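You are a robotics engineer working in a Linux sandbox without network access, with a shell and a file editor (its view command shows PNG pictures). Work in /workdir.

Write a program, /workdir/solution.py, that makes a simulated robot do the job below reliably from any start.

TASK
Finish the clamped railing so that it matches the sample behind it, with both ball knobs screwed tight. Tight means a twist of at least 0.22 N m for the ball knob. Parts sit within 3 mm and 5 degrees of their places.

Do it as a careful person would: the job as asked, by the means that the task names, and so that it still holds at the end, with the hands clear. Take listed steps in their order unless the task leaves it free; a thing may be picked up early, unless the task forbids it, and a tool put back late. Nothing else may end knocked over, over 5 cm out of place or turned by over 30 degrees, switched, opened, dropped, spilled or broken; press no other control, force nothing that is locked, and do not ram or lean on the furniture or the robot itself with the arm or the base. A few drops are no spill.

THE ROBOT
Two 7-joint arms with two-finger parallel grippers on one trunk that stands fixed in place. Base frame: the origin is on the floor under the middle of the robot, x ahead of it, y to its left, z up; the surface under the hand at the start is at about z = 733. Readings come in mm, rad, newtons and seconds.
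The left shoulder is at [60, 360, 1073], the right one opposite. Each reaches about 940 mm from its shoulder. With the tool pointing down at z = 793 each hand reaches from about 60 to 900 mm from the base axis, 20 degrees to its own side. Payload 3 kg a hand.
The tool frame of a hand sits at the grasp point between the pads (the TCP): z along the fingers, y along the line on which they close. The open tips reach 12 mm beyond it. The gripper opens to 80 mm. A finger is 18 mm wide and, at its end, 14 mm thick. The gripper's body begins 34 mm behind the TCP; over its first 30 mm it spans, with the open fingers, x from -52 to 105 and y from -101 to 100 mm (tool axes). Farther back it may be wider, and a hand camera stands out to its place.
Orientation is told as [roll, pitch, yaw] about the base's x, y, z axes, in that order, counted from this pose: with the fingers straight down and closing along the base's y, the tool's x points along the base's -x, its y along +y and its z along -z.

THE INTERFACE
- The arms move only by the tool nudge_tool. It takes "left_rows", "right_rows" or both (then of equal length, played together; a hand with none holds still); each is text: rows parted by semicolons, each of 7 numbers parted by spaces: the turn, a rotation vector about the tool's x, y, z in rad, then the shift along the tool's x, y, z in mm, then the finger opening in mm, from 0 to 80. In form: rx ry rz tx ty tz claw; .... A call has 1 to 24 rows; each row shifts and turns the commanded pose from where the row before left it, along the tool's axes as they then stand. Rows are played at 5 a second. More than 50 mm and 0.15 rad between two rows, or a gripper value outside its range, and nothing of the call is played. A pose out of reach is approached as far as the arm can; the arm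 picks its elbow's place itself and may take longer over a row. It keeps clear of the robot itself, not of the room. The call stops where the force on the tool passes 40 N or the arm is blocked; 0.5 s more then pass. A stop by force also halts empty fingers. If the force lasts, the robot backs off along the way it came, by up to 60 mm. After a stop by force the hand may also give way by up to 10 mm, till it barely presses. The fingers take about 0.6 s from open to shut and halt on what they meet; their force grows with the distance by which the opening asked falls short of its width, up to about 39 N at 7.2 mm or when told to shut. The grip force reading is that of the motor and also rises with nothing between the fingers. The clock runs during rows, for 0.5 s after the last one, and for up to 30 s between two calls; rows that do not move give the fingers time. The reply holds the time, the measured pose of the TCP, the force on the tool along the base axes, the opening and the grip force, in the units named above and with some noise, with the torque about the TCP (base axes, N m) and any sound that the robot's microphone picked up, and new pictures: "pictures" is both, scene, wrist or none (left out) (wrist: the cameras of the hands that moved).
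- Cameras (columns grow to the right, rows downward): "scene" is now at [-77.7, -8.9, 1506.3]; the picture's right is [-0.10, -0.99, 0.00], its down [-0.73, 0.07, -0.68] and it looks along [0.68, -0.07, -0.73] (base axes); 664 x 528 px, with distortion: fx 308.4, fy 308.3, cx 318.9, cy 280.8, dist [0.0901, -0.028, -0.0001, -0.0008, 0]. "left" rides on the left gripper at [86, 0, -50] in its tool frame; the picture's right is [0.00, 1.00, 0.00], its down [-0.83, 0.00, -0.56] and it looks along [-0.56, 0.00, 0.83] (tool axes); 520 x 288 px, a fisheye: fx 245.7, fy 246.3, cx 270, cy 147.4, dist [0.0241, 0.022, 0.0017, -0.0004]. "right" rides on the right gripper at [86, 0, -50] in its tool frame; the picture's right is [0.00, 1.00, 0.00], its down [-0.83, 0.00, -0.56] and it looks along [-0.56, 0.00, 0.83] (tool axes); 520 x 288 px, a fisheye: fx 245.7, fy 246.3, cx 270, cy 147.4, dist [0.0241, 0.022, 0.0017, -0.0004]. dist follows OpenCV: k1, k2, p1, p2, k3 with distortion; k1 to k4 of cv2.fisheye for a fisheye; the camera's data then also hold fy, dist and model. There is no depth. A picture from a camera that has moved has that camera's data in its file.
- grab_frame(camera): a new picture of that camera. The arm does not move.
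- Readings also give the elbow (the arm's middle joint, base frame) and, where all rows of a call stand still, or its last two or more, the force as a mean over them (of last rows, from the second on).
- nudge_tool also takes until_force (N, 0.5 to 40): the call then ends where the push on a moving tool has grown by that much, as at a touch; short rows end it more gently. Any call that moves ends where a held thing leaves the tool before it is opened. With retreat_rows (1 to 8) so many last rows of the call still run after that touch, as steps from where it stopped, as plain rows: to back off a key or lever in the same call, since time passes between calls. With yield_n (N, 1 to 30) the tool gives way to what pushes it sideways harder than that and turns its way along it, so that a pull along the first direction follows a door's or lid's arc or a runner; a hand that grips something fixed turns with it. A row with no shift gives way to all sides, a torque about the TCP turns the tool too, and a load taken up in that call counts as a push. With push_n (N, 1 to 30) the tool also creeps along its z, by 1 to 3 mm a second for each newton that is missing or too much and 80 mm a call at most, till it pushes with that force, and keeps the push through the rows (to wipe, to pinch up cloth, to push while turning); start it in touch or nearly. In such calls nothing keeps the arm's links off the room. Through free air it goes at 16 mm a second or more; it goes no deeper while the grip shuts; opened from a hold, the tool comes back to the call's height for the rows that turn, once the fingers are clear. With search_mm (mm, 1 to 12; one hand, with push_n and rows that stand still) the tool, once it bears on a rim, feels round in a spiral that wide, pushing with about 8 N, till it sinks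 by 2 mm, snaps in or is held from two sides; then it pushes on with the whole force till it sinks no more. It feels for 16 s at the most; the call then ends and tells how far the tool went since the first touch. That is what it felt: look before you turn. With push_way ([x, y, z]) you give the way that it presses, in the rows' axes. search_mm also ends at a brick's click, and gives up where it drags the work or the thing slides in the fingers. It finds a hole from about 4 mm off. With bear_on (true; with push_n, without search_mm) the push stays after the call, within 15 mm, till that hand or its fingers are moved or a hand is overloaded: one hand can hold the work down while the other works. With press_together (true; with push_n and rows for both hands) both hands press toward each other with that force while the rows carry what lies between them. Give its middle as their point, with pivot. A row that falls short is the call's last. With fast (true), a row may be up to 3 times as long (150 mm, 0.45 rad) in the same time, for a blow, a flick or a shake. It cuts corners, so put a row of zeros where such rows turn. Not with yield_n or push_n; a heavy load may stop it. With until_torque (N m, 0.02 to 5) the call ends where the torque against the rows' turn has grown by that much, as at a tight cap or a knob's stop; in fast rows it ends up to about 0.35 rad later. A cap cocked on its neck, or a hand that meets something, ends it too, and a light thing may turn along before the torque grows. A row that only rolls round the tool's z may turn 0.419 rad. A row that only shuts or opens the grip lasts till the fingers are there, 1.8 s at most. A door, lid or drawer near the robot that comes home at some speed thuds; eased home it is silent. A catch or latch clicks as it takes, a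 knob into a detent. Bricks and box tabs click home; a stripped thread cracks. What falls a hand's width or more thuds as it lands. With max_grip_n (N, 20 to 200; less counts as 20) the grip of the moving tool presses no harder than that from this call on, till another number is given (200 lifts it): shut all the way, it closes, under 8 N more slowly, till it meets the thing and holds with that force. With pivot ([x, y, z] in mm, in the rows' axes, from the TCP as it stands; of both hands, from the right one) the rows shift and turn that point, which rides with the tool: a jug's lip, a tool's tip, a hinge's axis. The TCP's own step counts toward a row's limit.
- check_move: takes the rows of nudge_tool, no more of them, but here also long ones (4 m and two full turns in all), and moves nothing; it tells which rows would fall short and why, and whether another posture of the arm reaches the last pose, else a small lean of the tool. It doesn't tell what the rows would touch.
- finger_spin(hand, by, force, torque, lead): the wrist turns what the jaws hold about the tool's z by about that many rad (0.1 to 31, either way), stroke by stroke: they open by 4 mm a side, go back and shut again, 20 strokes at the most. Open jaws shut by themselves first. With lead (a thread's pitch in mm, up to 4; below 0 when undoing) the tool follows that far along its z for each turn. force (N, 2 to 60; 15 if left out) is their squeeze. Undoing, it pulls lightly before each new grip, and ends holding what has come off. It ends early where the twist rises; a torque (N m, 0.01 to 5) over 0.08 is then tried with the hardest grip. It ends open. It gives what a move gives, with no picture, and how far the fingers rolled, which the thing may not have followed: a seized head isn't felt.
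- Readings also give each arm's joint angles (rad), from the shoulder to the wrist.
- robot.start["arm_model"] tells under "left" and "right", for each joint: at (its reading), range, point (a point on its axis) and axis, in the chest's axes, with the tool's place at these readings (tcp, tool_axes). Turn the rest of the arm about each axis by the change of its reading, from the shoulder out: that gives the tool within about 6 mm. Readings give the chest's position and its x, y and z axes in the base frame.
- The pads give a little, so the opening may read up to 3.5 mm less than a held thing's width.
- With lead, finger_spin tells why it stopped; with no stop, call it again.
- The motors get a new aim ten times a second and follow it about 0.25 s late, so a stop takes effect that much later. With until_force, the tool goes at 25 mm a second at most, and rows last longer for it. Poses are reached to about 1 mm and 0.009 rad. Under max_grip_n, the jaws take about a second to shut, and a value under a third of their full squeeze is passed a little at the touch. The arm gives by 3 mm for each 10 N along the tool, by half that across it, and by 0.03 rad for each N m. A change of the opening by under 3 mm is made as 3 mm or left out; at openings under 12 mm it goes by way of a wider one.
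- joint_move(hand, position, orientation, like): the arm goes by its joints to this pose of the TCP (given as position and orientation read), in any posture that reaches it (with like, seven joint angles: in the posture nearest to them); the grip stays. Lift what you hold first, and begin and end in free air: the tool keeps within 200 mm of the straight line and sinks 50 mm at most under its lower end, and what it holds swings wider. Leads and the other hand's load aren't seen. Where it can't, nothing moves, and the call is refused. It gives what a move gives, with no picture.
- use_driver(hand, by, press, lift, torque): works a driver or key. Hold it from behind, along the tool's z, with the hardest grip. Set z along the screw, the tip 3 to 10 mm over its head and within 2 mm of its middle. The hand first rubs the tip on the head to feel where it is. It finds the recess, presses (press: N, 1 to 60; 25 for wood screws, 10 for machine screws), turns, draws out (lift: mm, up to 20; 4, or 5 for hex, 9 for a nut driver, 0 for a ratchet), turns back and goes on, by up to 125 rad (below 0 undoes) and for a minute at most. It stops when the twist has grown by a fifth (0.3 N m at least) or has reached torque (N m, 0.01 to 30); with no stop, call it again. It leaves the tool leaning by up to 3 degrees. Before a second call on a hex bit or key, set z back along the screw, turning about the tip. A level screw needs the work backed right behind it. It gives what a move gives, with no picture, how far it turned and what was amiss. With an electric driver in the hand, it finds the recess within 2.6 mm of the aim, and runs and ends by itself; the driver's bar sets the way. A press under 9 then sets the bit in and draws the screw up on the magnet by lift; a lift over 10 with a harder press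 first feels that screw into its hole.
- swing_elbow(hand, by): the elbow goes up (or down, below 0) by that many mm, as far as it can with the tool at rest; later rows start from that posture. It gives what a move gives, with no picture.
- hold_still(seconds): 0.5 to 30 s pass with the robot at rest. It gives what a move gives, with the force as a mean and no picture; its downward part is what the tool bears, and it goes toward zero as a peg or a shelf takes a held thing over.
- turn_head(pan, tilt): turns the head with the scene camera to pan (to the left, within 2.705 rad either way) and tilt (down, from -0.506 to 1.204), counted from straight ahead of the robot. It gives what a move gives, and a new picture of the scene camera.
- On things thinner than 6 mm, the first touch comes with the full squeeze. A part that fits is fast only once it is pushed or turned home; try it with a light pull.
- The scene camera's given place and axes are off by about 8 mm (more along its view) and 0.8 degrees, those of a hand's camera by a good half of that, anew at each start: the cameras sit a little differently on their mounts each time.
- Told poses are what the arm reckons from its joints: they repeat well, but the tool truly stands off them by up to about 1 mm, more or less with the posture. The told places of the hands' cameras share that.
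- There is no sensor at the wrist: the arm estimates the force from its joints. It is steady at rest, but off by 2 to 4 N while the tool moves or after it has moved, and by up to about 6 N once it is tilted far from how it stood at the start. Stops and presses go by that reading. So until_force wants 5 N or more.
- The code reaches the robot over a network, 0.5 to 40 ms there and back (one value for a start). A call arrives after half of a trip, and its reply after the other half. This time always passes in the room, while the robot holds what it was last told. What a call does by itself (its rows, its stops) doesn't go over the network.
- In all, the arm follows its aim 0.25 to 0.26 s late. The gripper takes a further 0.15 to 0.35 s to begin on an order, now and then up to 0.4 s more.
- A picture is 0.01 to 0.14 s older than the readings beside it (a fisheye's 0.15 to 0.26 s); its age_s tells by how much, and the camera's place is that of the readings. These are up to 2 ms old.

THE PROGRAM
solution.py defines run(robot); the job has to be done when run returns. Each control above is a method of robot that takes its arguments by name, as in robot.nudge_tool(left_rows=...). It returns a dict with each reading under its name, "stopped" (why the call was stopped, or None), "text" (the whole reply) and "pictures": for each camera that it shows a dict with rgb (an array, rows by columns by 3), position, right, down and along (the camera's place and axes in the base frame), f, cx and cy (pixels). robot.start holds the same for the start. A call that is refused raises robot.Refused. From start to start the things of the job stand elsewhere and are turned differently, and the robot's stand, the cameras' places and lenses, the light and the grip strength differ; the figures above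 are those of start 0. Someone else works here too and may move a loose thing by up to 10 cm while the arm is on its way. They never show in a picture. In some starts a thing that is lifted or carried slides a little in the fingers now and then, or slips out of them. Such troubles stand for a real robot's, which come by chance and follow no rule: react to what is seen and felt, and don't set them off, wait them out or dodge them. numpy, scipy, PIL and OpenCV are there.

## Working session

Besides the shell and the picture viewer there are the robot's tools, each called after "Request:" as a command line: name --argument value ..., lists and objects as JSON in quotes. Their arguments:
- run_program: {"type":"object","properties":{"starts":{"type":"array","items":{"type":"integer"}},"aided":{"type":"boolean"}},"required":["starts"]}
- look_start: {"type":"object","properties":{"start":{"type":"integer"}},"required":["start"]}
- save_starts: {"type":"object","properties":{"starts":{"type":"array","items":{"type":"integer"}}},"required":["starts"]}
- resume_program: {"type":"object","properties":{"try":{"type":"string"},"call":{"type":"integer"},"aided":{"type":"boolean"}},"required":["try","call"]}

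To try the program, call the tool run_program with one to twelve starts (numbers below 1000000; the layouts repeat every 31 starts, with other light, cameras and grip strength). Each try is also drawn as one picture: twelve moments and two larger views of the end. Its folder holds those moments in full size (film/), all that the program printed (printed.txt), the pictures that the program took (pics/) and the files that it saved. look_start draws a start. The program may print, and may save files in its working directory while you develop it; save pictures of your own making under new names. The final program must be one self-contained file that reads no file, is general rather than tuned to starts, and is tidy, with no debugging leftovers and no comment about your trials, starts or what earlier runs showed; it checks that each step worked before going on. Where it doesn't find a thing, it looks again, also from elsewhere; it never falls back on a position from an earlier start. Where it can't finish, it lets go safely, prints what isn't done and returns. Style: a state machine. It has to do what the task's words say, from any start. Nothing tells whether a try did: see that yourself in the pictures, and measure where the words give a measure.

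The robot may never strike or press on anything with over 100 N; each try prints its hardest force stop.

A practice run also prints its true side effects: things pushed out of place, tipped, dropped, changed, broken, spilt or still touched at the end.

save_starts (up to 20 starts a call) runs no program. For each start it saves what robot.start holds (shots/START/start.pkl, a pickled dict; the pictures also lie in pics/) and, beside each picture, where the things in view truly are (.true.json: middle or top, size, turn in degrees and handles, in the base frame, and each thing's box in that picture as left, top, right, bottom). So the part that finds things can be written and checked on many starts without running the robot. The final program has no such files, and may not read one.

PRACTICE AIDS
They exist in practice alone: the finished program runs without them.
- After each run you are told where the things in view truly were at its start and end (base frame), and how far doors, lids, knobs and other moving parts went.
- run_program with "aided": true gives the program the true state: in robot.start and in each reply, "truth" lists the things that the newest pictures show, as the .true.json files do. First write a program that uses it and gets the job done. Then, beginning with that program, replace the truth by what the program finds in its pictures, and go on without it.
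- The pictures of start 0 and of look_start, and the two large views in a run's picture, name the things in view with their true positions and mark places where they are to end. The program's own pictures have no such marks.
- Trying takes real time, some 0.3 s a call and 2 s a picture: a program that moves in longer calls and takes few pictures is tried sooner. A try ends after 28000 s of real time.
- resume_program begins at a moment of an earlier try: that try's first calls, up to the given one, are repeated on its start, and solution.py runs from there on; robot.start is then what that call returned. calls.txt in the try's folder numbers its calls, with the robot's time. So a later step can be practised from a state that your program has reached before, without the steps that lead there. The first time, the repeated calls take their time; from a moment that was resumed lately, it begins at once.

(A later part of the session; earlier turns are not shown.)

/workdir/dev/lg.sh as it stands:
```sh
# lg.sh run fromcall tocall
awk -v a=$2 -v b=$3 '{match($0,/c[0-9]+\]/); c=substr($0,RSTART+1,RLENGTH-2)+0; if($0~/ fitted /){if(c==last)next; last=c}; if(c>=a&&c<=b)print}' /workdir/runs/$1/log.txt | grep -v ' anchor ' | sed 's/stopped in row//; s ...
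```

```bash
cd /workdir/dev; export OMP_NUM_THREADS=1; awk '/c40[6-9]\]|c41[0-7]\]/' ../runs/021_start10/log.txt | grep -v anchor | awk '{split($0,a,"sup "); if(a[2]+0>0.6||$0!~/fitted/)print}' | sed 's/   */ /g' | cut -c1-120; cat t19.py; python3 t19.py 3 021_start10:405
```

```text
[1008s c408] fit#515 fitted KNOB [130, 131] sup 0.62 n 18 err 0.7 moved [-0.2 -0. 0.3] 0.3
[1008s c408] fit#530 fitted KNOB [130, 131] sup 0.62 n 15 err 0.7 moved [ 6.2 -1.7 6.7] 9.3
[1012s c411] fit#551 fitted KNOB [132, 133] sup 0.62 n 24 err 0.6 moved [-0. 0.1 0.2] 0.2
[1012s c411] fit#559 fitted KNOB [132, 133] sup 0.66 n 27 err 0.6 moved [-0. -1.3 7.7] 7.8
[1016s c414] fit#587 fitted KNOB [134, 135] sup 1.00 n 5 err 1.3 moved [-0.3 0. -0. ] 0.4
[1016s c414] fit#589 fitted KNOB [134, 135] sup 1.00 n 4 err 1.0 moved [-0.6 0.1 -0.5] 0.8
[1016s c414] fit#591 fitted KNOB [134, 135] sup 0.73 n 8 err 0.9 moved [-0.7 0.1 -0.8] 1.1
[1016s c414] fit#598 fitted KNOB [134, 135] sup 0.83 n 5 err 1.5 moved [ 4.3 -0.9 7.7] 8.9
[1016s c414] fit#600 fitted KNOB [134, 135] sup 0.83 n 5 err 1.0 moved [ 3.4 -2. 5.4] 6.7
[1016s c414] fit#602 fitted KNOB [134, 135] sup 0.62 n 8 err 1.2 moved [ 2.3 -0.5 5.5] 6.2
[1016s c414] fit#604 fitted KNOB [134, 135] sup 0.64 n 9 err 0.7 moved [ 6.2 -1.9 0. ] 6.5
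[1016s c414] fit#609 fitted KNOB [134, 135] sup 0.90 n 9 err 1.2 moved [-4.5 2.3 -4.3] 6.7
[1016s c414] fit#611 fitted KNOB [134, 135] sup 0.78 n 7 err 1.1 moved [-7.1 2.8 -4.3] 8.8
[1028s c417] lower -> 5.5
[1028s c417] SCREW
from S import *
# usage: t19.py scale run:fit[g] ...
ims=[]; Ds={}
for a in sys.argv[2:]:
    r,ks=a.split(':'); D=Dump(r)
    for k in ks.split(','):
        if k[0]=='v': ims.append(overlay(D.view(int(k[1:])),[],sc=float(sys.argv[1]))); continue
        sh,g,p,vs,b=D.fit(int(k.rstrip('gl')))
        for v in (vs[-1:] if 'l' in k else vs):
            im=overlay(v,[(sh,g if 'g' in k else p)],b,sc=float(sys.argv[1])); cv2.putText(im,f'{r} {k}',(5,18),0,.6,(255,255,0),2); ims.append(im)
sheet(ims)
```

View /workdir/dev/a.png

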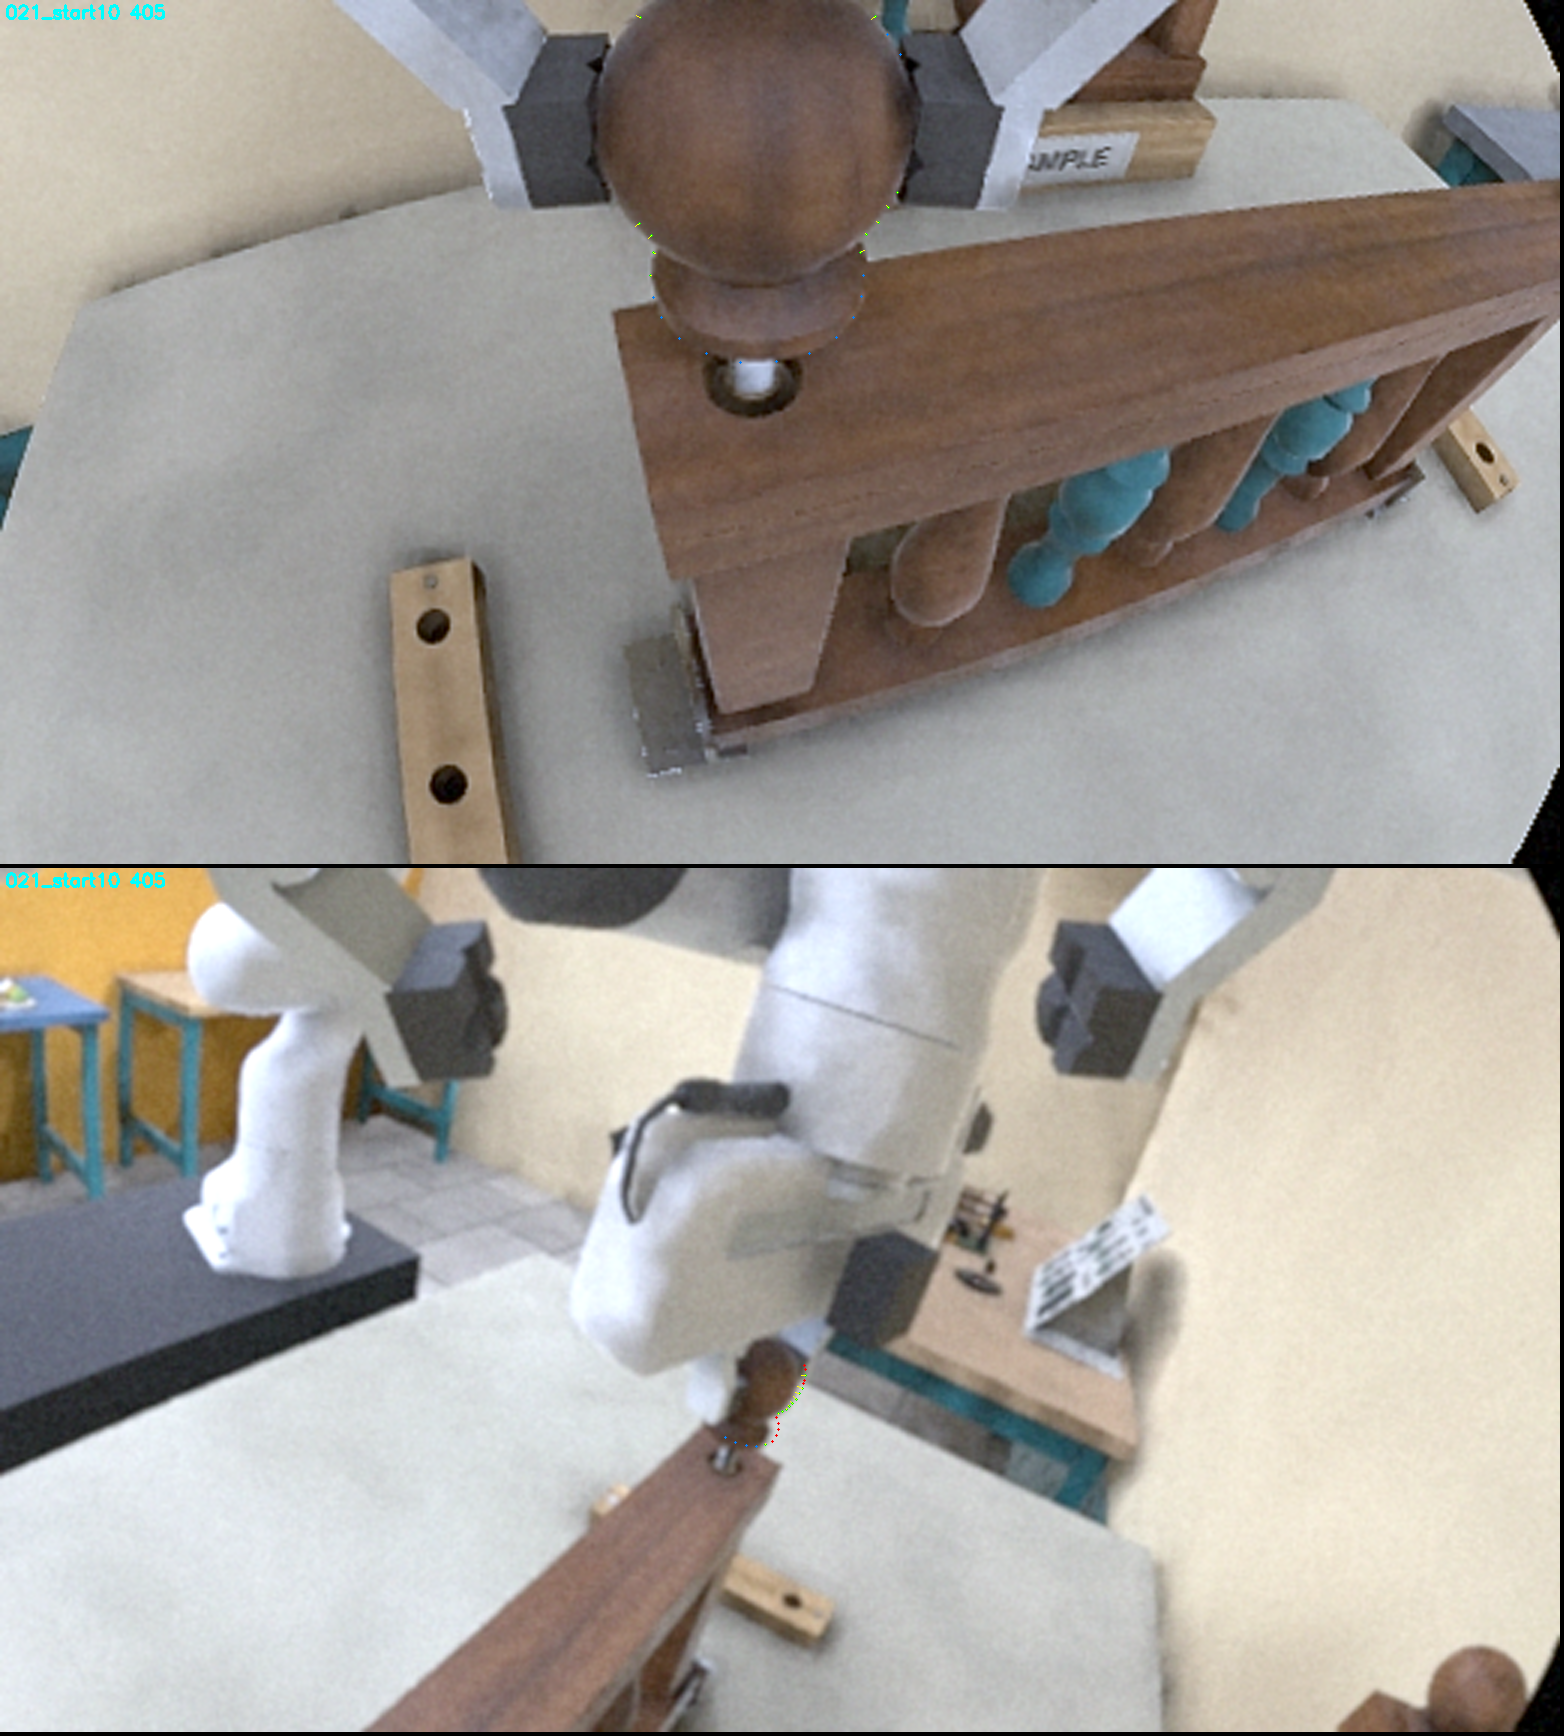

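```bash
cd /workdir/dev; n=$(grep -m1 "PICK ball" ../runs/021_start2/log.txt | sed 's/.* c\([0-9]*\)\].*/\1/'); bash lg.sh 021_start2 $n 1100 135 | grep -v "finger_spin\|CHOOSE\|cpu" | head -120
```

```text
[445s c217] PICK ball knob [ 581. -359. 760.6] r(0,90,t0)o63s2.8 seat 
[448s c219] fit#63 refit KNOB [76] sup 1.00 n 53 err 0.7 moved [ 0.1 -0.7 -0. ] 0.7
[452s c221] fit#64 refit KNOB [76, 77] sup 0.99 n 106 err 0.4 moved [-0.2 0.2 0.2] 0.4
[462s c227] fit#65 fitted KNOB [78] sup 1.00 n 21 err 1.0 moved [ 0.4 -0.1 1.2] 1.5
[462s c227] CARRY
[465s c228] right {} -> 13: the held thing left the tool [ 774.3 -280.5 996.5] F [ 1. -0.9 -1.3] w 6.6 
[465s c228] SETBACK the right hand did not get there: 13: the held thing left the tool
[465s c228] BACK_OFF
[474s c232] SURVEY
[585s c282] PICK ball knob [ 620.1 -459.2 760.4] r(0,90,t-0)o63s2.8 seat 
[598s c284] fit#66 refit KNOB [101] sup 1.00 n 53 err 0.7 moved [0.7 0.1 0. ] 0.8
[602s c286] fit#67 refit KNOB [101, 102] sup 0.99 n 106 err 0.4 moved [-0.4 -0.2 0.3] 0.6
[612s c292] fit#68 fitted KNOB [103] sup 1.00 n 22 err 1.0 moved [-1.3 0.3 -0.4] 1.4
[612s c292] CARRY
[614s c293] right {} -> 5: the held thing left the tool [ 645.7 -382.4 922.7] F [-0.4 -1.2 -1.4] w 0.0 
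[614s c293] SETBACK the right hand did not get there: 5: the held thing left the tool
[614s c293] BACK_OFF
[622s c297] SURVEY
[735s c347] PICK ball knob [ 620.8 -451.9 752.6] r(0,60,t0)o63s2.5 
[751s c349] fit#69 refit KNOB [126] sup 0.92 n 61 err 0.7 moved [ 0.2 -0.7 -0.2] 0.9
[755s c351] fit#70 refit KNOB [126, 127] sup 0.87 n 104 err 0.5 moved [-0.3 0.1 -0.6] 0.8
[764s c356] right {} -> 6: the held thing left the tool [ 620. -453.9 833.1] F [-0.5 2. -1.5] w 6.5 
[764s c356] SETBACK the ball knob did not come up: 6: the held thing left the tool
[764s c356] BACK_OFF
[773s c360] SURVEY
[890s c411] PICK ball knob [ 535.9 -432.7 750.8] r(0,90,t0)o63s2.8 seat 
[905s c413] fit#71 refit KNOB [150] sup 0.68 n 36 err 0.7 moved [ 2.7 -2. -0. ] 3.3
[908s c415] fit#72 refit KNOB [150, 151] sup 0.66 n 71 err 0.6 moved [-0.6 1. 0.4] 1.3
[919s c421] fit#73 fitted KNOB [152] sup 0.33 n 8 err 0.9 moved [0.4 0.6 1.4] 1.6
[919s c421] CARRY
[926s c423] FIT ball knob [ 536.9 -432.6 852.4] r(0,90,t0)o53s1.8 seat 
[931s c426] fit#108 fitted KNOB [153, 154] sup 0.16 n 3 err 1.4 moved [-1. -0.5 -2. ] 2.4
[931s c426] SETBACK the ball knob lies too far askew in the fingers
[931s c426] BACK_OFF
[941s c430] fit#138 fitted KNOB [155] sup 0.53 n 9 err 0.7 moved [-0.4 -2.7 -1.1] 3.0
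[941s c430] CARRY
[941s c430] SETBACK there is no place for the ball knob
[941s c430] BACK_OFF
[948s c433] fit#171 fitted KNOB [156] sup 0.52 n 12 err 0.5 moved [-0.1 -2.7 -1.6] 3.3
[948s c433] SET_FREE
[956s c435] right {'until_force': 8} -> 14: FORCE [ 657.5 -291.9 760.2] F [ 1.2 -3.5 -1.9] w 37.6 
[963s c438] SURVEY
[1078s c489] PICK ball knob [ 665.3 -288.5 752.6] r(0,10,t0)o63s1.3 
[1096s c491] fit#204 refit KNOB [179] sup 0.78 n 47 err 0.7 moved [ 1.2 0.1 -0.4] 1.5
[1100s c493] fit#205 refit KNOB [179, 180] sup 0.81 n 96 err 0.5 moved [-0.9 0.3 -0.2] 1.3
[1110s c499] fit#206 fitted KNOB [181] sup 0.72 n 13 err 1.0 moved [-0.6 -0.4 0.4] 1.0
[1110s c499] CARRY
[1117s c500] LAY_DOWN ball knob [ 664.5 -288.2 847.2] r(0,10,t0)o63s2.4 
[1117s c501] fit#207 fitted KNOB [182] sup 0.89 n 24 err 0.6 moved [-0.1 0. 0.1] 0.6
[1120s c503] right {'until_force': 8} -> 8: FORCE [ 620.9 -380.8 754.3] F [ 1.4 -0.6 1. ] w 37.5 
[1120s c503] lower -> 0.1
[1127s c507] fit#208 refit KNOB [183] sup 0.82 n 51 err 0.7 moved [ 0.1 -0.7 -0.3] 0.8
[1130s c509] PICK ball knob [ 620.2 -380.8 752.4] r(0,45,t0)o63s2.6 
[1137s c511] fit#209 refit KNOB [185] sup 0.97 n 59 err 0.7 moved [-0.4 -0.5 -0.2] 0.8
[1140s c513] fit#210 refit KNOB [185, 186] sup 0.90 n 107 err 0.5 moved [ 0.6 0.6 -0.2] 0.9
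[1151s c519] fit#211 fitted KNOB [187] sup 0.84 n 21 err 0.9 moved [ 0.9 -0. 0.5] 1.4
[1151s c519] CARRY
[1156s c520] LAY_DOWN ball knob [ 621.4 -380.7 847.3] r(0,45,t-0)o62s2.5 
[1156s c521] fit#212 fitted KNOB [188] sup 0.85 n 23 err 1.0 moved [-0.2 0. 0.2] 0.4
[1159s c523] right {'until_force': 8} -> 8: FORCE [ 620.7 -379.9 753.9] F [-1. -2. 0.] w 37.4 
[1159s c523] lower -> 0.3
[1166s c527] fit#213 refit KNOB [189] sup 0.97 n 59 err 0.7 moved [-0.1 0.2 -0.3] 0.4
[1169s c529] PICK ball knob [ 620. -379.9 752.4] r(0,45,t0)o63s2.6 
[1176s c531] fit#214 refit KNOB [191] sup 0.90 n 55 err 0.7 moved [-0.3 -0.8 -0.2] 0.9
[1179s c533] fit#215 refit KNOB [191, 192] sup 0.90 n 108 err 0.5 moved [ 0.5 0.8 -0.3] 1.0
[1190s c539] fit#216 fitted KNOB [193] sup 0.84 n 21 err 0.9 moved [ 0.2 -0. 0.5] 0.9
[1190s c539] CARRY
[1195s c540] LAY_DOWN ball knob [ 620.4 -379.3 848. ] r(0,45,t0)o62s2.5 
[1195s c541] fit#217 fitted KNOB [194] sup 0.88 n 22 err 0.9 moved [-0.1 0.1 -0.2] 0.4
[1198s c542] lower -> -0.1
[1204s c546] fit#218 refit KNOB [195] sup 0.97 n 60 err 0.7 moved [-0.1 0.2 -0.3] 0.4
[1208s c548] PICK ball knob [ 620. -379.9 752.3] r(0,45,t0)o63s2.6 
[1215s c550] fit#219 refit KNOB [197] sup 0.92 n 56 err 0.7 moved [ 1.1 -0.8 -0.2] 1.5
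[1218s c552] fit#220 refit KNOB [197, 198] sup 0.75 n 94 err 0.5 moved [-0.6 1.2 -0.7] 1.7
[1229s c558] fit#221 fitted KNOB [199] sup 0.84 n 21 err 0.9 moved [-0.5 0.1 0.7] 1.3
[1229s c558] CARRY
[1234s c559] LAY_DOWN ball knob [ 620. -379.3 847. ] r(0,45,t-0)o62s2.5 
[1234s c560] fit#222 fitted KNOB [200] sup 0.88 n 22 err 0.9 moved [-0.2 0.1 0.4] 0.8
[1237s c562] right {'until_force': 8} -> 9: FORCE [ 622.2 -380.9 752.5] F [-0.4 -0.6 -0.4] w 37.4 
[1237s c562] lower -> -0.7
[1244s c566] fit#223 refit KNOB [201] sup 0.95 n 58 err 0.7 moved [-0.2 -0.4 -0.3] 0.6
[1247s c568] PICK ball knob [ 619.9 -380.5 752.4] r(0,45,t0)o63s2.6 
[1254s c570] fit#224 refit KNOB [203] sup 0.93 n 55 err 0.7 moved [ 1.1 -0.3 -0.2] 1.2
[1258s c572] fit#225 refit KNOB [203, 204] sup 0.91 n 107 err 0.5 moved [-0.3 0.2 -0.6] 0.8
[1269s c578] fit#226 fitted KNOB [205] sup 0.77 n 20 err 0.8 moved [-1. 0.1 0.6] 1.5
[1269s c578] CARRY
[1273s c579] LAY_DOWN ball knob [ 619.9 -380.4 847.9] r(0,45,t0)o62s2.5 
[1273s c580] fit#227 fitted KNOB [206] sup 0.85 n 22 err 0.7 moved [-0.2 0. 0.1] 0.6
[1277s c582] lower -> -0.5
[1284s c586] fit#228 refit KNOB [207] sup 0.90 n 53 err 0.7 moved [ 0.1 -0. -0.3] 0.3
[1288s c589] PICK ball knob [ 620.2 -380.2 752.4] r(0,45,t0)o63s2.6 
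[1295s c591] fit#229 refit KNOB [209] sup 0.92 n 54 err 0.7 moved [ 0.3 -0.5 -0.2] 0.7
[1299s c593] fit#230 refit KNOB [209, 210] sup 0.95 n 112 err 0.5 moved [ 0.2 0.3 -0.7] 0.9
[1309s c599] fit#231 fitted KNOB [211] sup 0.80 n 20 err 0.9 moved [-0.5 -0. 0.8] 1.3
[1309s c599] CARRY
[1314s c600] LAY_DOWN ball knob [ 620.1 -380.2 847.8] r(0,45,t-0)o62s2.5 
[1314s c601] fit#232 fitted KNOB [212] sup 0.84 n 21 err 0.9 moved [-0.1 0.1 -0.1] 0.5
[1317s c603] right {'until_force': 8} -> 8: FORCE [ 622.2 -379.8 753.5] F [ 0.7 -2.1 -1. ] w 37.4 
[1317s c603] lower -> -0.2
[1324s c607] fit#233 refit KNOB [213] sup 0.95 n 56 err 0.7 moved [ 0.2 0.5 -0.3] 1.0
[1327s c609] PICK ball knob [ 620.3 -379.6 752.3] r(0,45,t0)o63s2.6 
[1333s c611] fit#234 refit KNOB [215] sup 0.95 n 58 err 0.7 moved [-0.3 -0.9 -0.2] 1.1
[1337s c613] fit#235 refit KNOB [215, 216] sup 0.94 n 112 err 0.5 moved [ 0.3 0.6 -0.5] 0.9
[1347s c619] fit#236 fitted KNOB [217] sup 0.88 n 22 err 0.9 moved [0.4 0.1 0.5] 1.0
[1347s c619] CARRY
[1352s c620] LAY_DOWN ball knob [ 620.3 -380.2 847.6] r(0,45,t0)o62s2.5 
[1352s c621] fit#237 fitted KNOB [218] sup 0.74 n 20 err 0.9 moved [-1.1 1.3 0.9] 2.5
[1356s c623] right {'until_force': 8} -> 9: FORCE [ 622.6 -381.8 753. ] F [ 0. -1.4 -2.2] w 37.2 
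[1356s c623] lower -> 0.0
[1362s c627] fit#238 refit KNOB [219] sup 0.95 n 58 err 0.7 moved [-0. -2. -0.3] 2.5
[1365s c629] PICK ball knob [ 620.1 -382.1 752.4] r(0,45,t0)o63s2.6 
[1372s c631] fit#239 refit KNOB [221] sup 0.89 n 54 err 0.7 moved [ 0.5 -0.1 -0.2] 0.7
[1376s c633] fit#240 refit KNOB [221, 222] sup 0.92 n 110 err 0.5 moved [ 0.2 0.1 -0.3] 0.6
[1386s c639] fit#241 fitted KNOB [223] sup 0.84 n 21 err 0.9 moved [-0.1 0.2 0.8] 1.1
[1386s c639] CARRY
[1391s c640] LAY_DOWN ball knob [ 620.6 -382.3 847.4] r(0,45,t-0)o62s2.5 
[1391s c641] fit#242 fitted KNOB [224] sup 0.84 n 21 err 0.9 moved [-0.2 -0.1 -0.1] 0.5
[1394s c643] lower -> -0.4
[1402s c647] fit#243 refit KNOB [225] sup 0.92 n 57 err 0.7 moved [-0.6 -0. -0.3] 0.7
[1405s c649] PICK ball knob [ 619.5 -380.1 752.4] r(0,45,t0)o63s2.6 
```

```bash
cd /workdir; cat runs/0{18,19,21}*/log.txt | grep search_mm | sed 's/.*hand): //; s/ \[.*//' | sort | uniq -c; for f in runs/0{19,21}*/log.txt; do awk -v f=$f '/FIT /{k=$4} /lower ->/&&k{s[k]=s[k]" "$NF} /search_mm/{s[k]=s[k]"s"} /RELEASE|SCREW|BACK_OFF/{s[k]=s[k]";";k=""} END{print substr(f,6,12),"B",s["brown"],"T",s["teal"],"R",s["top"],"K",s["ball"]}' $f; done
```

```text
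     14 it sank and bears again, or is held from two sides; the commanded pose is now the measured one
019_start0/l B  -0.5; 0.3; -1.0; T  -0.9; -0.3; R  0.8; K  7.3; 7.1;
019_start12/ B  13.2 13.0 -0.0; -0.8; 13.6 13.4 -0.5; T  -0.2; -0.4; R  -0.8; K  6.8; 6.4;
019_start13/ B  -0.1; -1.3; 0.1; T  -0.5; -0.9; R  -0.7; K  7.2; 8.0;
019_start16/ B  13.0 8.5 8.1 12.9 16.4 11.9; 0.6; 0.2; -0.3; T  0.0; -0.5; R  -1.4; K  7.9; 6.5;
019_start19/ B  -0.1; -1.4; -1.4; T  -0.4; -0.4; R  0.4; K  8.7s; 8.4;
019_start20/ B  0.3; 0.0; -0.1; T  -0.0; -0.1; R  0.3; K  8.2; 6.9;
019_start24/ B  -0.1; -0.1; -1.0; T  -1.3; -1.5; R  -0.3; K  7.7; 7.7;
019_start26/ B  13.4 -0.5; -0.2; -0.4; T  -0.3; -0.7; R  -0.6; K  6.5; 7.0;
019_start28/ B  -0.3; 0.1; -0.7; T  0.1; -0.9; R  -0.0; K  8.0;
019_start3/l B  0.4; 0.0; -0.4; T  0.2; -0.7; R  -0.3; K  7.3; 5.5;
019_start4/l B  -0.4; 0.7; -1.6; T  -2.4; -1.9; R  -1.2; K  7.5; 6.7;
019_start5/l B  14.3 14.2 0.5; 0.1; 13.1 12.8 12.8 13.3 13.6 13.2; -0.1; T  0.1; -0.4; R  -0.3; K  5.5; 8.4;
021_start1/l B  0.2; 1.0; 0.3; T  -0.8; -0.6; R  0.1; K  6.3; 8.2;
021_start10/ B  0.6; -0.9; 0.5; T  -0.3; -0.6; R  1.3; K  6.2; 14.0s 9.2s 14.1s 14.4s 10.0s 14.5s; 13.8s 11.1s 14.2s 5.5;
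021_start11/ B  0.3; 0.7; 0.3; T  -1.2; -0.8; R  -0.5; K  6.0; 8.7s;
021_start14/ B  -0.7; -0.3; -0.5; T  -0.4; -0.5; R  -0.3; K  7.1; 6.8;
021_start15/ B  0.2; -0.2; -0.2; T  -0.1; -0.4; R  -0.3; K  7.6; 7.8;
021_start2/l B  0.6; 0.5; 0.3; T  -0.1; -0.6; R  -0.1; K ; 8.3;
021_start25/ B  0.3; -0.1; T  0.6; 0.3; R  K 
021_start27/ B  0.9; 0.3; 1.3; T  -0.3; -0.1; R  -0.3; K  7.1; 7.3;
021_start6/l B  1.4; 1.9; 1.5; T  -0.6; -0.3; R  -0.3; K  6.3; 8.5;
021_start7/l B  0.2; 0.3; 0.1; T  -0.9; 0.1; R  -0.6; K  7.3; 8.0;
021_start8/l B  -0.3; -0.4; -0.7; T  0.1; -0.6; R  -0.2; K  7.4; 7.3;
021_start9/l B  -0.4; -0.2; 0.2; T  -0.3; -0.4; R  -0.4; K  7.8; 7.5;
```

```bash
cd /workdir/dev; bash lg.sh 021_start25 50 470 150 | grep -v "CHOOSE\|cpu\|fitted\|CARRY" | awk '/glide/{g++; if(g%4==1||g%4==3)next} {print}' | head -130
```

```text
[122s c52] LAY_DOWN top rail [698.4 -34.5 840.5] r(0,0,t-0)o71s2.4 
[125s c55] right {'until_force': 8} -> 8: FORCE [530.2 59.7 747.8] F [-0.8 1.8 -2.9] w 45.9 
[125s c55] lower -> 0.2
[131s c59] fit#5 refit RAIL [24] sup 0.99 n 125 err 2.9 moved [0.4 0.8 0.1] 1.3
[136s c61] SHOVE brown baluster [855.4 -21.7 748.1] r(71,-14,t2)o0s0.4 (array([ -4.2, -72.9, 0. ]), array([-10.1, -71.5, 0. ]))
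[167s c63] fit#6 refit VASE [26] sup 0.83 n 120 err 0.8 moved [ 0.1 0.2 -0.1] 0.4
[171s c65] fit#7 refit VASE [26, 27] sup 0.85 n 192 err 0.6 moved [-0. 0. 0.2] 0.4
[176s c68] right {'until_force': 8} -> 8: FORCE [843.2 -89. 773.5] F [0.2 0.2 1.4] w 0.0 
[176s c68] glide [842.2 -89.4 765.5] at [843.2 -89. 773.5] F [0.2 0.2 1.4]
[184s c71] right {'until_force': 20} -> 2: FORCE [ 837.3 -157.4 783.5] F [-0.1 2.1 0.9] w 0.0 
[184s c71] glide [ 837.6 -158.1 862.9] at [ 837.3 -157.4 783.5] F [-0.1 2.1 0.9]
[184s c72] fit#8 refit VASE [28] sup 0.15 n 10 err 2.1 moved [ 6.5 22.5 -0.1] 24.1
[184s c72] fit#9 refit VASE [28] sup 0.45 n 26 err 2.6 moved [-5.9 -7.8 0.1] 17.6
[184s c72] fit#10 refit VASE [28] sup 0.70 n 46 err 2.4 moved [ -1.6 -18.1 -0.1] 20.4
[185s c73] right {} -> 3: the force on the tool passed its limit at 69 N (the readings are from after the stop) [ 837.8 -157.5 816.7] F [0. 1.6 0.8] w
[185s c73] SETBACK the right hand did not get there: 3: the force on the tool passed its limit at 69 N (the readings are from after the stop)
[185s c73] BACK_OFF
[194s c77] SURVEY
[230s c96] SHOVE brown baluster [852. -46.7 748.9] r(71,29,t-2)o0s-0.5 (array([ -9.1, -71.4, 0. ]), array([ -9.1, -71.4, 0. ]))
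[273s c99] fit#11 refit VASE [37] sup 0.71 n 89 err 0.7 moved [ 0.2 1.2 -0.2] 1.5
[277s c101] fit#12 refit VASE [37, 38] sup 0.64 n 116 err 0.7 moved [-0.9 -0.4 0. ] 1.1
[282s c104] right {'until_force': 8} -> 8: FORCE [ 844. -118.8 774.3] F [-1.1 0.8 0.1] w 0.0 
[282s c104] glide [ 844.2 -119. 766.9] at [ 844. -118.8 774.3] F [-1.1 0.8 0.1]
[293s c107] glide [ 834.7 -190.4 864.8] at [ 833.4 -190.4 865.1] F [-1.5 1.7 1.2]
[293s c108] fit#13 refit VASE [39] sup 0.21 n 22 err 1.2 moved [-2.9 -4.2 0. ] 9.3
[293s c108] fit#14 refit VASE [39] sup 0.30 n 26 err 1.5 moved [-0.4 8.7 0. ] 8.9
[293s c108] fit#15 refit VASE [39] sup 0.77 n 62 err 0.9 moved [ 0.7 -2.2 -0. ] 2.7
[301s c112] SHOVE brown baluster [852. -48.1 748.7] r(71,29,t-1)o0s-1.1 (array([ 2.9, -72.9, 0. ]), array([ -3. , -72.2, 0. ]))
[338s c115] fit#16 refit VASE [41] sup 0.78 n 106 err 0.7 moved [ 1.4 -1.3 -0.1] 3.2
[341s c117] fit#17 refit VASE [41, 42] sup 0.65 n 128 err 0.7 moved [-0.6 -0. 0.1] 0.6
[346s c120] right {'until_force': 8} -> 8: FORCE [ 840.9 -121.4 774.3] F [-1.8 -0.1 0.2] w 0.0 
[346s c120] glide [ 841. -121.9 767.2] at [ 840.9 -121.4 774.3] F [-1.8 -0.1 0.2]
[358s c123] glide [ 844. -194.5 864.4] at [ 843.2 -194.9 864.1] F [-1.1 3.1 -0.8]
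[358s c124] fit#18 refit VASE [43] sup 0.34 n 14 err 0.8 moved [-19.8 -0.7 -0. ] 27.2
[358s c124] fit#19 refit VASE [43] sup 0.37 n 10 err 1.2 moved [-16.5 2.2 -0. ] 25.6
[358s c124] fit#20 refit VASE [43] sup 0.64 n 7 err 1.8 moved [-14.3 10. 0. ] 17.8
[358s c124] SETBACK the brown baluster did not follow the fingertips
[358s c124] BACK_OFF
[366s c128] SURVEY
[404s c148] SHOVE brown baluster [836.3 -58.6 748.8] r(-31,43,t-2)o0s0.3 (array([ 10.7, -13.2, 0. ]), array([ 4.7, -12.6, 0. ]))
[449s c151] fit#21 refit VASE [52] sup 0.86 n 107 err 0.6 moved [ 0.5 -0.5 -0.2] 1.2
[452s c153] fit#22 refit VASE [52, 53] sup 0.74 n 159 err 0.5 moved [ 0. -0.1 0.1] 0.4
[458s c156] right {'until_force': 8} -> 8: FORCE [835.2 -29.9 782.2] F [-1.6 0.4 0.9] w 0.0 
[458s c156] glide [835.5 -30.2 775. ] at [835.2 -29.9 782.2] F [-1.6 0.4 0.9]
[466s c159] glide [845.6 -42.9 872.8] at [845.5 -42.5 872.8] F [-2. 1.3 0.9]
[466s c160] fit#23 refit VASE [54] sup 0.82 n 84 err 0.6 moved [-1.1 1.8 -0.2] 2.5
[475s c163] SHOVE brown baluster [839.9 -68.5 748.5] r(-31,29,t-2)o0s0.6 (array([ 10.7, -13.1, 0. ]), array([ 4.8, -12.5, 0. ]))
[513s c166] fit#24 refit VASE [56] sup 0.82 n 122 err 0.6 moved [-0.3 0.1 -0.1] 0.6
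[517s c168] fit#25 refit VASE [56, 57] sup 0.77 n 202 err 0.5 moved [-0.1 -0.2 0.2] 0.5
[522s c171] right {'until_force': 8} -> 9: FORCE [843. -39. 782.] F [-1.3 1.1 1. ] w 0.0 
[522s c171] glide [841.5 -38.2 775.1] at [843. -39. 782.] F [-1.3 1.1 1. ]
[531s c174] glide [853.8 -52.1 872.9] at [853.6 -51.9 871.3] F [1. 0.5 0.2]
[531s c175] fit#26 refit VASE [58] sup 0.89 n 130 err 0.6 moved [ 4.6 2. -0.2] 8.9
[539s c178] SHOVE brown baluster [848.4 -77.8 748.5] r(-31,29,t-3)o0s0.6 (array([ 6.5, -37.4, 0. ]), array([ 0.6, -36.5, 0. ]))
[577s c181] fit#27 refit VASE [60] sup 0.88 n 134 err 0.6 moved [-0.1 0.3 -0.1] 0.4
[581s c183] fit#28 refit VASE [60, 61] sup 0.75 n 211 err 0.5 moved [-0.2 -0.5 0.2] 0.9
[586s c186] right {'until_force': 8} -> 9: FORCE [852.7 -47.9 782.3] F [-1.8 0.7 0.3] w 0.0 
[586s c186] glide [851.6 -47.7 775. ] at [852.7 -47.9 782.3] F [-1.8 0.7 0.3]
[596s c189] glide [859.5 -85.1 872.3] at [859.8 -85.7 872.5] F [0.2 1.3 0.7]
[596s c190] fit#29 refit VASE [62] sup 0.76 n 117 err 0.6 moved [ 9.7 -0.8 -0.2] 10.1
[607s c194] SHOVE brown baluster [ 858.3 -111.6 748.5] r(-31,43,t-3)o0s0.3 (array([ 1.9, 11.9, 0. ]), array([ 1.9, 11.9, 0. ]))
[646s c197] fit#30 refit VASE [64] sup 0.83 n 96 err 0.6 moved [0.3 0.1 0. ] 0.6
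[650s c199] fit#31 refit VASE [64, 65] sup 0.80 n 160 err 0.5 moved [-0. 0. -0.1] 0.3
[656s c202] glide [861.7 -83. 774.8] at [863.6 -82.9 781.3] F [-2.5 -0.5 9.4]
[656s c202] SETBACK the fingertips did not find the top of the brown baluster
[656s c202] BACK_OFF
[665s c206] SURVEY
[705s c226] SHOVE brown baluster [ 857.9 -110.9 748.7] r(71,29,t-2)o0s-0.0 (array([ 1.8, 11.9, 0. ]), array([ 1.8, 11.9, 0. ]))
[752s c229] fit#32 refit VASE [74] sup 0.71 n 89 err 0.7 moved [ 0.2 0.4 -0.3] 1.1
[755s c231] fit#33 refit VASE [74, 75] sup 0.63 n 111 err 0.7 moved [-1.2 0. -0. ] 2.7
[760s c234] right {'until_force': 8} -> 8: FORCE [ 848.9 -183.1 774.3] F [-2.9 1.4 -1.2] w 0.0 
[760s c234] glide [ 848.5 -183.4 767. ] at [ 848.9 -183.1 774.3] F [-2.9 1.4 -1.2]
[768s c237] glide [ 850.6 -171.8 866.1] at [ 850. -171.1 865.5] F [-0.5 0.5 -3.2]
[768s c238] fit#34 refit VASE [76] sup 0.67 n 76 err 0.7 moved [-0.1 1. 0. ] 1.3
[776s c241] SHOVE brown baluster [858.4 -99. 748.4] r(71,-14,t1)o0s0.1 (array([ 1.7, 11.9, 0. ]), array([ 1.7, 11.9, 0. ]))
[811s c243] fit#35 refit VASE [78] sup 0.78 n 118 err 0.8 moved [ 1.2 0.6 -0.1] 2.1
[814s c245] fit#36 refit VASE [78, 79] sup 0.81 n 236 err 0.6 moved [ 0.2 0. -0.2] 0.6
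[820s c248] right {'until_force': 8} -> 8: FORCE [ 853.4 -166.2 773.7] F [-1. -0.3 2.1] w 0.0 
[820s c248] glide [ 853.6 -166. 765.8] at [ 853.4 -166.2 773.7] F [-1. -0.3 2.1]
[827s c251] glide [ 855. -154.5 865.1] at [ 854.4 -153.9 863.3] F [-1.7 0.5 0.3]
[827s c252] fit#37 refit VASE [80] sup 0.84 n 129 err 0.8 moved [-0.9 1.5 -0.1] 1.9
[834s c255] SHOVE brown baluster [860.3 -86.5 748.1] r(-31,43,t-2)o0s-0.5 (array([ 4.8, -49.2, 0. ]), array([ -1.1, -48.4, 0. ]))
[872s c258] fit#38 refit VASE [82] sup 0.83 n 101 err 0.6 moved [ 0.6 -0.4 -0.2] 0.8
[876s c260] fit#39 refit VASE [82, 83] sup 0.78 n 167 err 0.5 moved [0. 0.2 0.1] 0.2
[881s c263] right {'until_force': 8} -> 9: FORCE [862.7 -57.9 782. ] F [-2. -1.2 2.2] w 0.0 
[881s c263] glide [860.9 -57.2 774. ] at [862.7 -57.9 782. ] F [-2. -1.2 2.2]
[891s c266] glide [ 867.6 -107.1 872.4] at [ 868.4 -106.9 871.2] F [-1.5 -1.2 0.2]
[891s c267] fit#40 refit VASE [84] sup 0.36 n 22 err 0.7 moved [-11.7 0.6 0.1] 15.0
[891s c267] fit#41 refit VASE [84] sup 0.81 n 48 err 0.7 moved [-11.6 -7. 0. ] 13.9
[901s c270] SHOVE brown baluster [ 848.8 -117.9 748. ] r(-31,43,t-2)o0s0.2 (array([11.9, -1.8, 0. ]), array([ 5.9, -0.9, 0. ]))
[938s c273] fit#42 refit VASE [86] sup 0.86 n 108 err 0.6 moved [ 0.6 -0.6 -0.1] 0.9
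[941s c275] fit#43 refit VASE [86, 87] sup 0.83 n 195 err 0.5 moved [-0.6 0. 0.4] 0.9
[946s c278] right {'until_force': 8} -> 7: FORCE [850.5 -88.4 782.3] F [-0.9 0.3 0.1] w 0.0 
[946s c278] glide [849.2 -87.6 774.5] at [850.5 -88.4 782.3] F [-0.9 0.3 0.1]
[954s c281] glide [862.3 -90.2 872.9] at [861.7 -89.9 872.2] F [-1.2 0.9 -1. ]
[954s c282] fit#44 refit VASE [88] sup 0.87 n 91 err 0.7 moved [-6.7 1.5 -0.1] 9.5
[961s c285] SHOVE brown baluster [ 847.4 -117.8 748.3] r(-31,43,t-2)o0s0.4 (array([11.9, -1.5, 0. ]), array([ 6. , -0.7, 0. ]))
[998s c288] fit#45 refit VASE [90] sup 0.87 n 110 err 0.6 moved [-0.1 -0.2 -0.2] 0.4
[1002s c290] fit#46 refit VASE [90, 91] sup 0.87 n 207 err 0.5 moved [-0.3 0.1 -0.1] 0.5
[1007s c293] right {'until_force': 8} -> 8: FORCE [847. -86.8 782.3] F [-3.2 0.5 0.7] w 0.0 
[1007s c293] glide [846.4 -87.2 774.3] at [847. -86.8 782.3] F [-3.2 0.5 0.7]
[1014s c296] glide [858.6 -88.5 872.7] at [858.8 -88.8 871.7] F [-0.1 0.2 0.5]
[1014s c297] fit#47 refit VASE [92] sup 0.80 n 63 err 0.8 moved [-17.1 1.9 -0. ] 22.3
[1022s c300] SHOVE brown baluster [ 835.2 -116.6 748. ] r(-31,-14,t2)o0s1.1 (array([12. , -0.8, 0. ]), array([ 6. , -0.4, 0. ]))
[1058s c303] fit#48 refit VASE [94] sup 0.88 n 83 err 0.6 moved [ 0.6 -0.2 -0.2] 1.4
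[1062s c305] fit#49 refit VASE [94, 95] sup 0.93 n 150 err 0.4 moved [-0.1 -0.1 0.2] 0.6
[1067s c308] right {'until_force': 8} -> 8: FORCE [840.4 -85.2 781.1] F [-1.3 0.8 1.6] w 0.0 
[1067s c308] glide [839.3 -84.7 773.5] at [840.4 -85.2 781.1] F [-1.3 0.8 1.6]
[1075s c311] glide [852.1 -86.2 872.8] at [850.6 -85.9 871. ] F [-1.4 0.6 1.1]
[1075s c312] fit#50 refit VASE [96] sup 0.86 n 93 err 0.5 moved [-2.1 0.8 -0.4] 3.3
[1081s c315] SHOVE brown baluster [ 838.8 -116.4 747.6] r(-31,-14,t2)o0s1.0 (array([12. , -0.7, 0. ]), array([ 6. , -0.4, 0. ]))
[1117s c318] fit#51 refit VASE [98] sup 0.88 n 92 err 0.5 moved [ 0. 0.2 -0.2] 0.4
[1121s c320] fit#52 refit VASE [98, 99] sup 0.93 n 164 err 0.4 moved [-0. -0.1 0.4] 0.6
[1126s c323] right {'until_force': 8} -> 9: FORCE [844.1 -83.3 781.5] F [-0.9 -0.5 -0.8] w 0.0 
[1126s c323] glide [842.9 -84. 773.1] at [844.1 -83.3 781.5] F [-0.9 -0.5 -0.8]
[1134s c326] glide [856. -84.1 872.2] at [856.6 -84.2 871.8] F [-0.5 0.9 1. ]
[1134s c327] fit#53 refit VASE [100] sup 0.85 n 115 err 0.5 moved [-0.3 0.4 -0.1] 1.6
[1140s c329] SHOVE brown baluster [ 843.8 -116.3 747.7] r(-31,29,t-2)o0s0.7 (array([12. , -0.9, 0. ]), array([ 6. , -0.5, 0. ]))
[1176s c332] fit#54 refit VASE [102] sup 0.86 n 133 err 0.6 moved [-0.6 -1. -0.2] 1.4
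[1180s c334] fit#55 refit VASE [102, 103] sup 0.81 n 226 err 0.4 moved [-0.2 0.4 0.3] 0.7
[1185s c337] right {'until_force': 8} -> 8: FORCE [843.8 -87. 781.8] F [-1.1 0.6 1.4] w 0.0 
[1185s c337] glide [844.2 -88.5 774. ] at [843.8 -87. 781.8] F [-1.1 0.6 1.4]
[1193s c340] glide [855.6 -88.7 871.9] at [854.8 -89.3 871.9] F [-0.5 0.8 -0.8]
[1193s c341] fit#56 refit VASE [104] sup 0.82 n 120 err 0.6 moved [-0.8 -0.4 -0.2] 2.5
[1200s c344] SHOVE brown baluster [ 847.9 -117.9 747.7] r(-31,43,t-2)o0s0.5 (array([11.9, -1.2, 0. ]), array([ 6. , -0.6, 0. ]))
[1238s c347] fit#57 refit VASE [106] sup 0.90 n 112 err 0.6 moved [ 0.3 0.2 -0.1] 0.4
[1242s c349] fit#58 refit VASE [106, 107] sup 0.86 n 209 err 0.5 moved [-0.1 -0.1 0.4] 0.6
[1247s c352] right {'until_force': 8} -> 10: FORCE [847.8 -86.4 782. ] F [-2.2 1.4 0.1] w 0.0 
[1247s c352] glide [846.6 -87.2 774.3] at [847.8 -86.4 782. ] F [-2.2 1.4 0.1]
[1255s c355] glide [859.7 -87.6 872.5] at [860.4 -87. 871.3] F [-2.4 0.3 -0.4]
```

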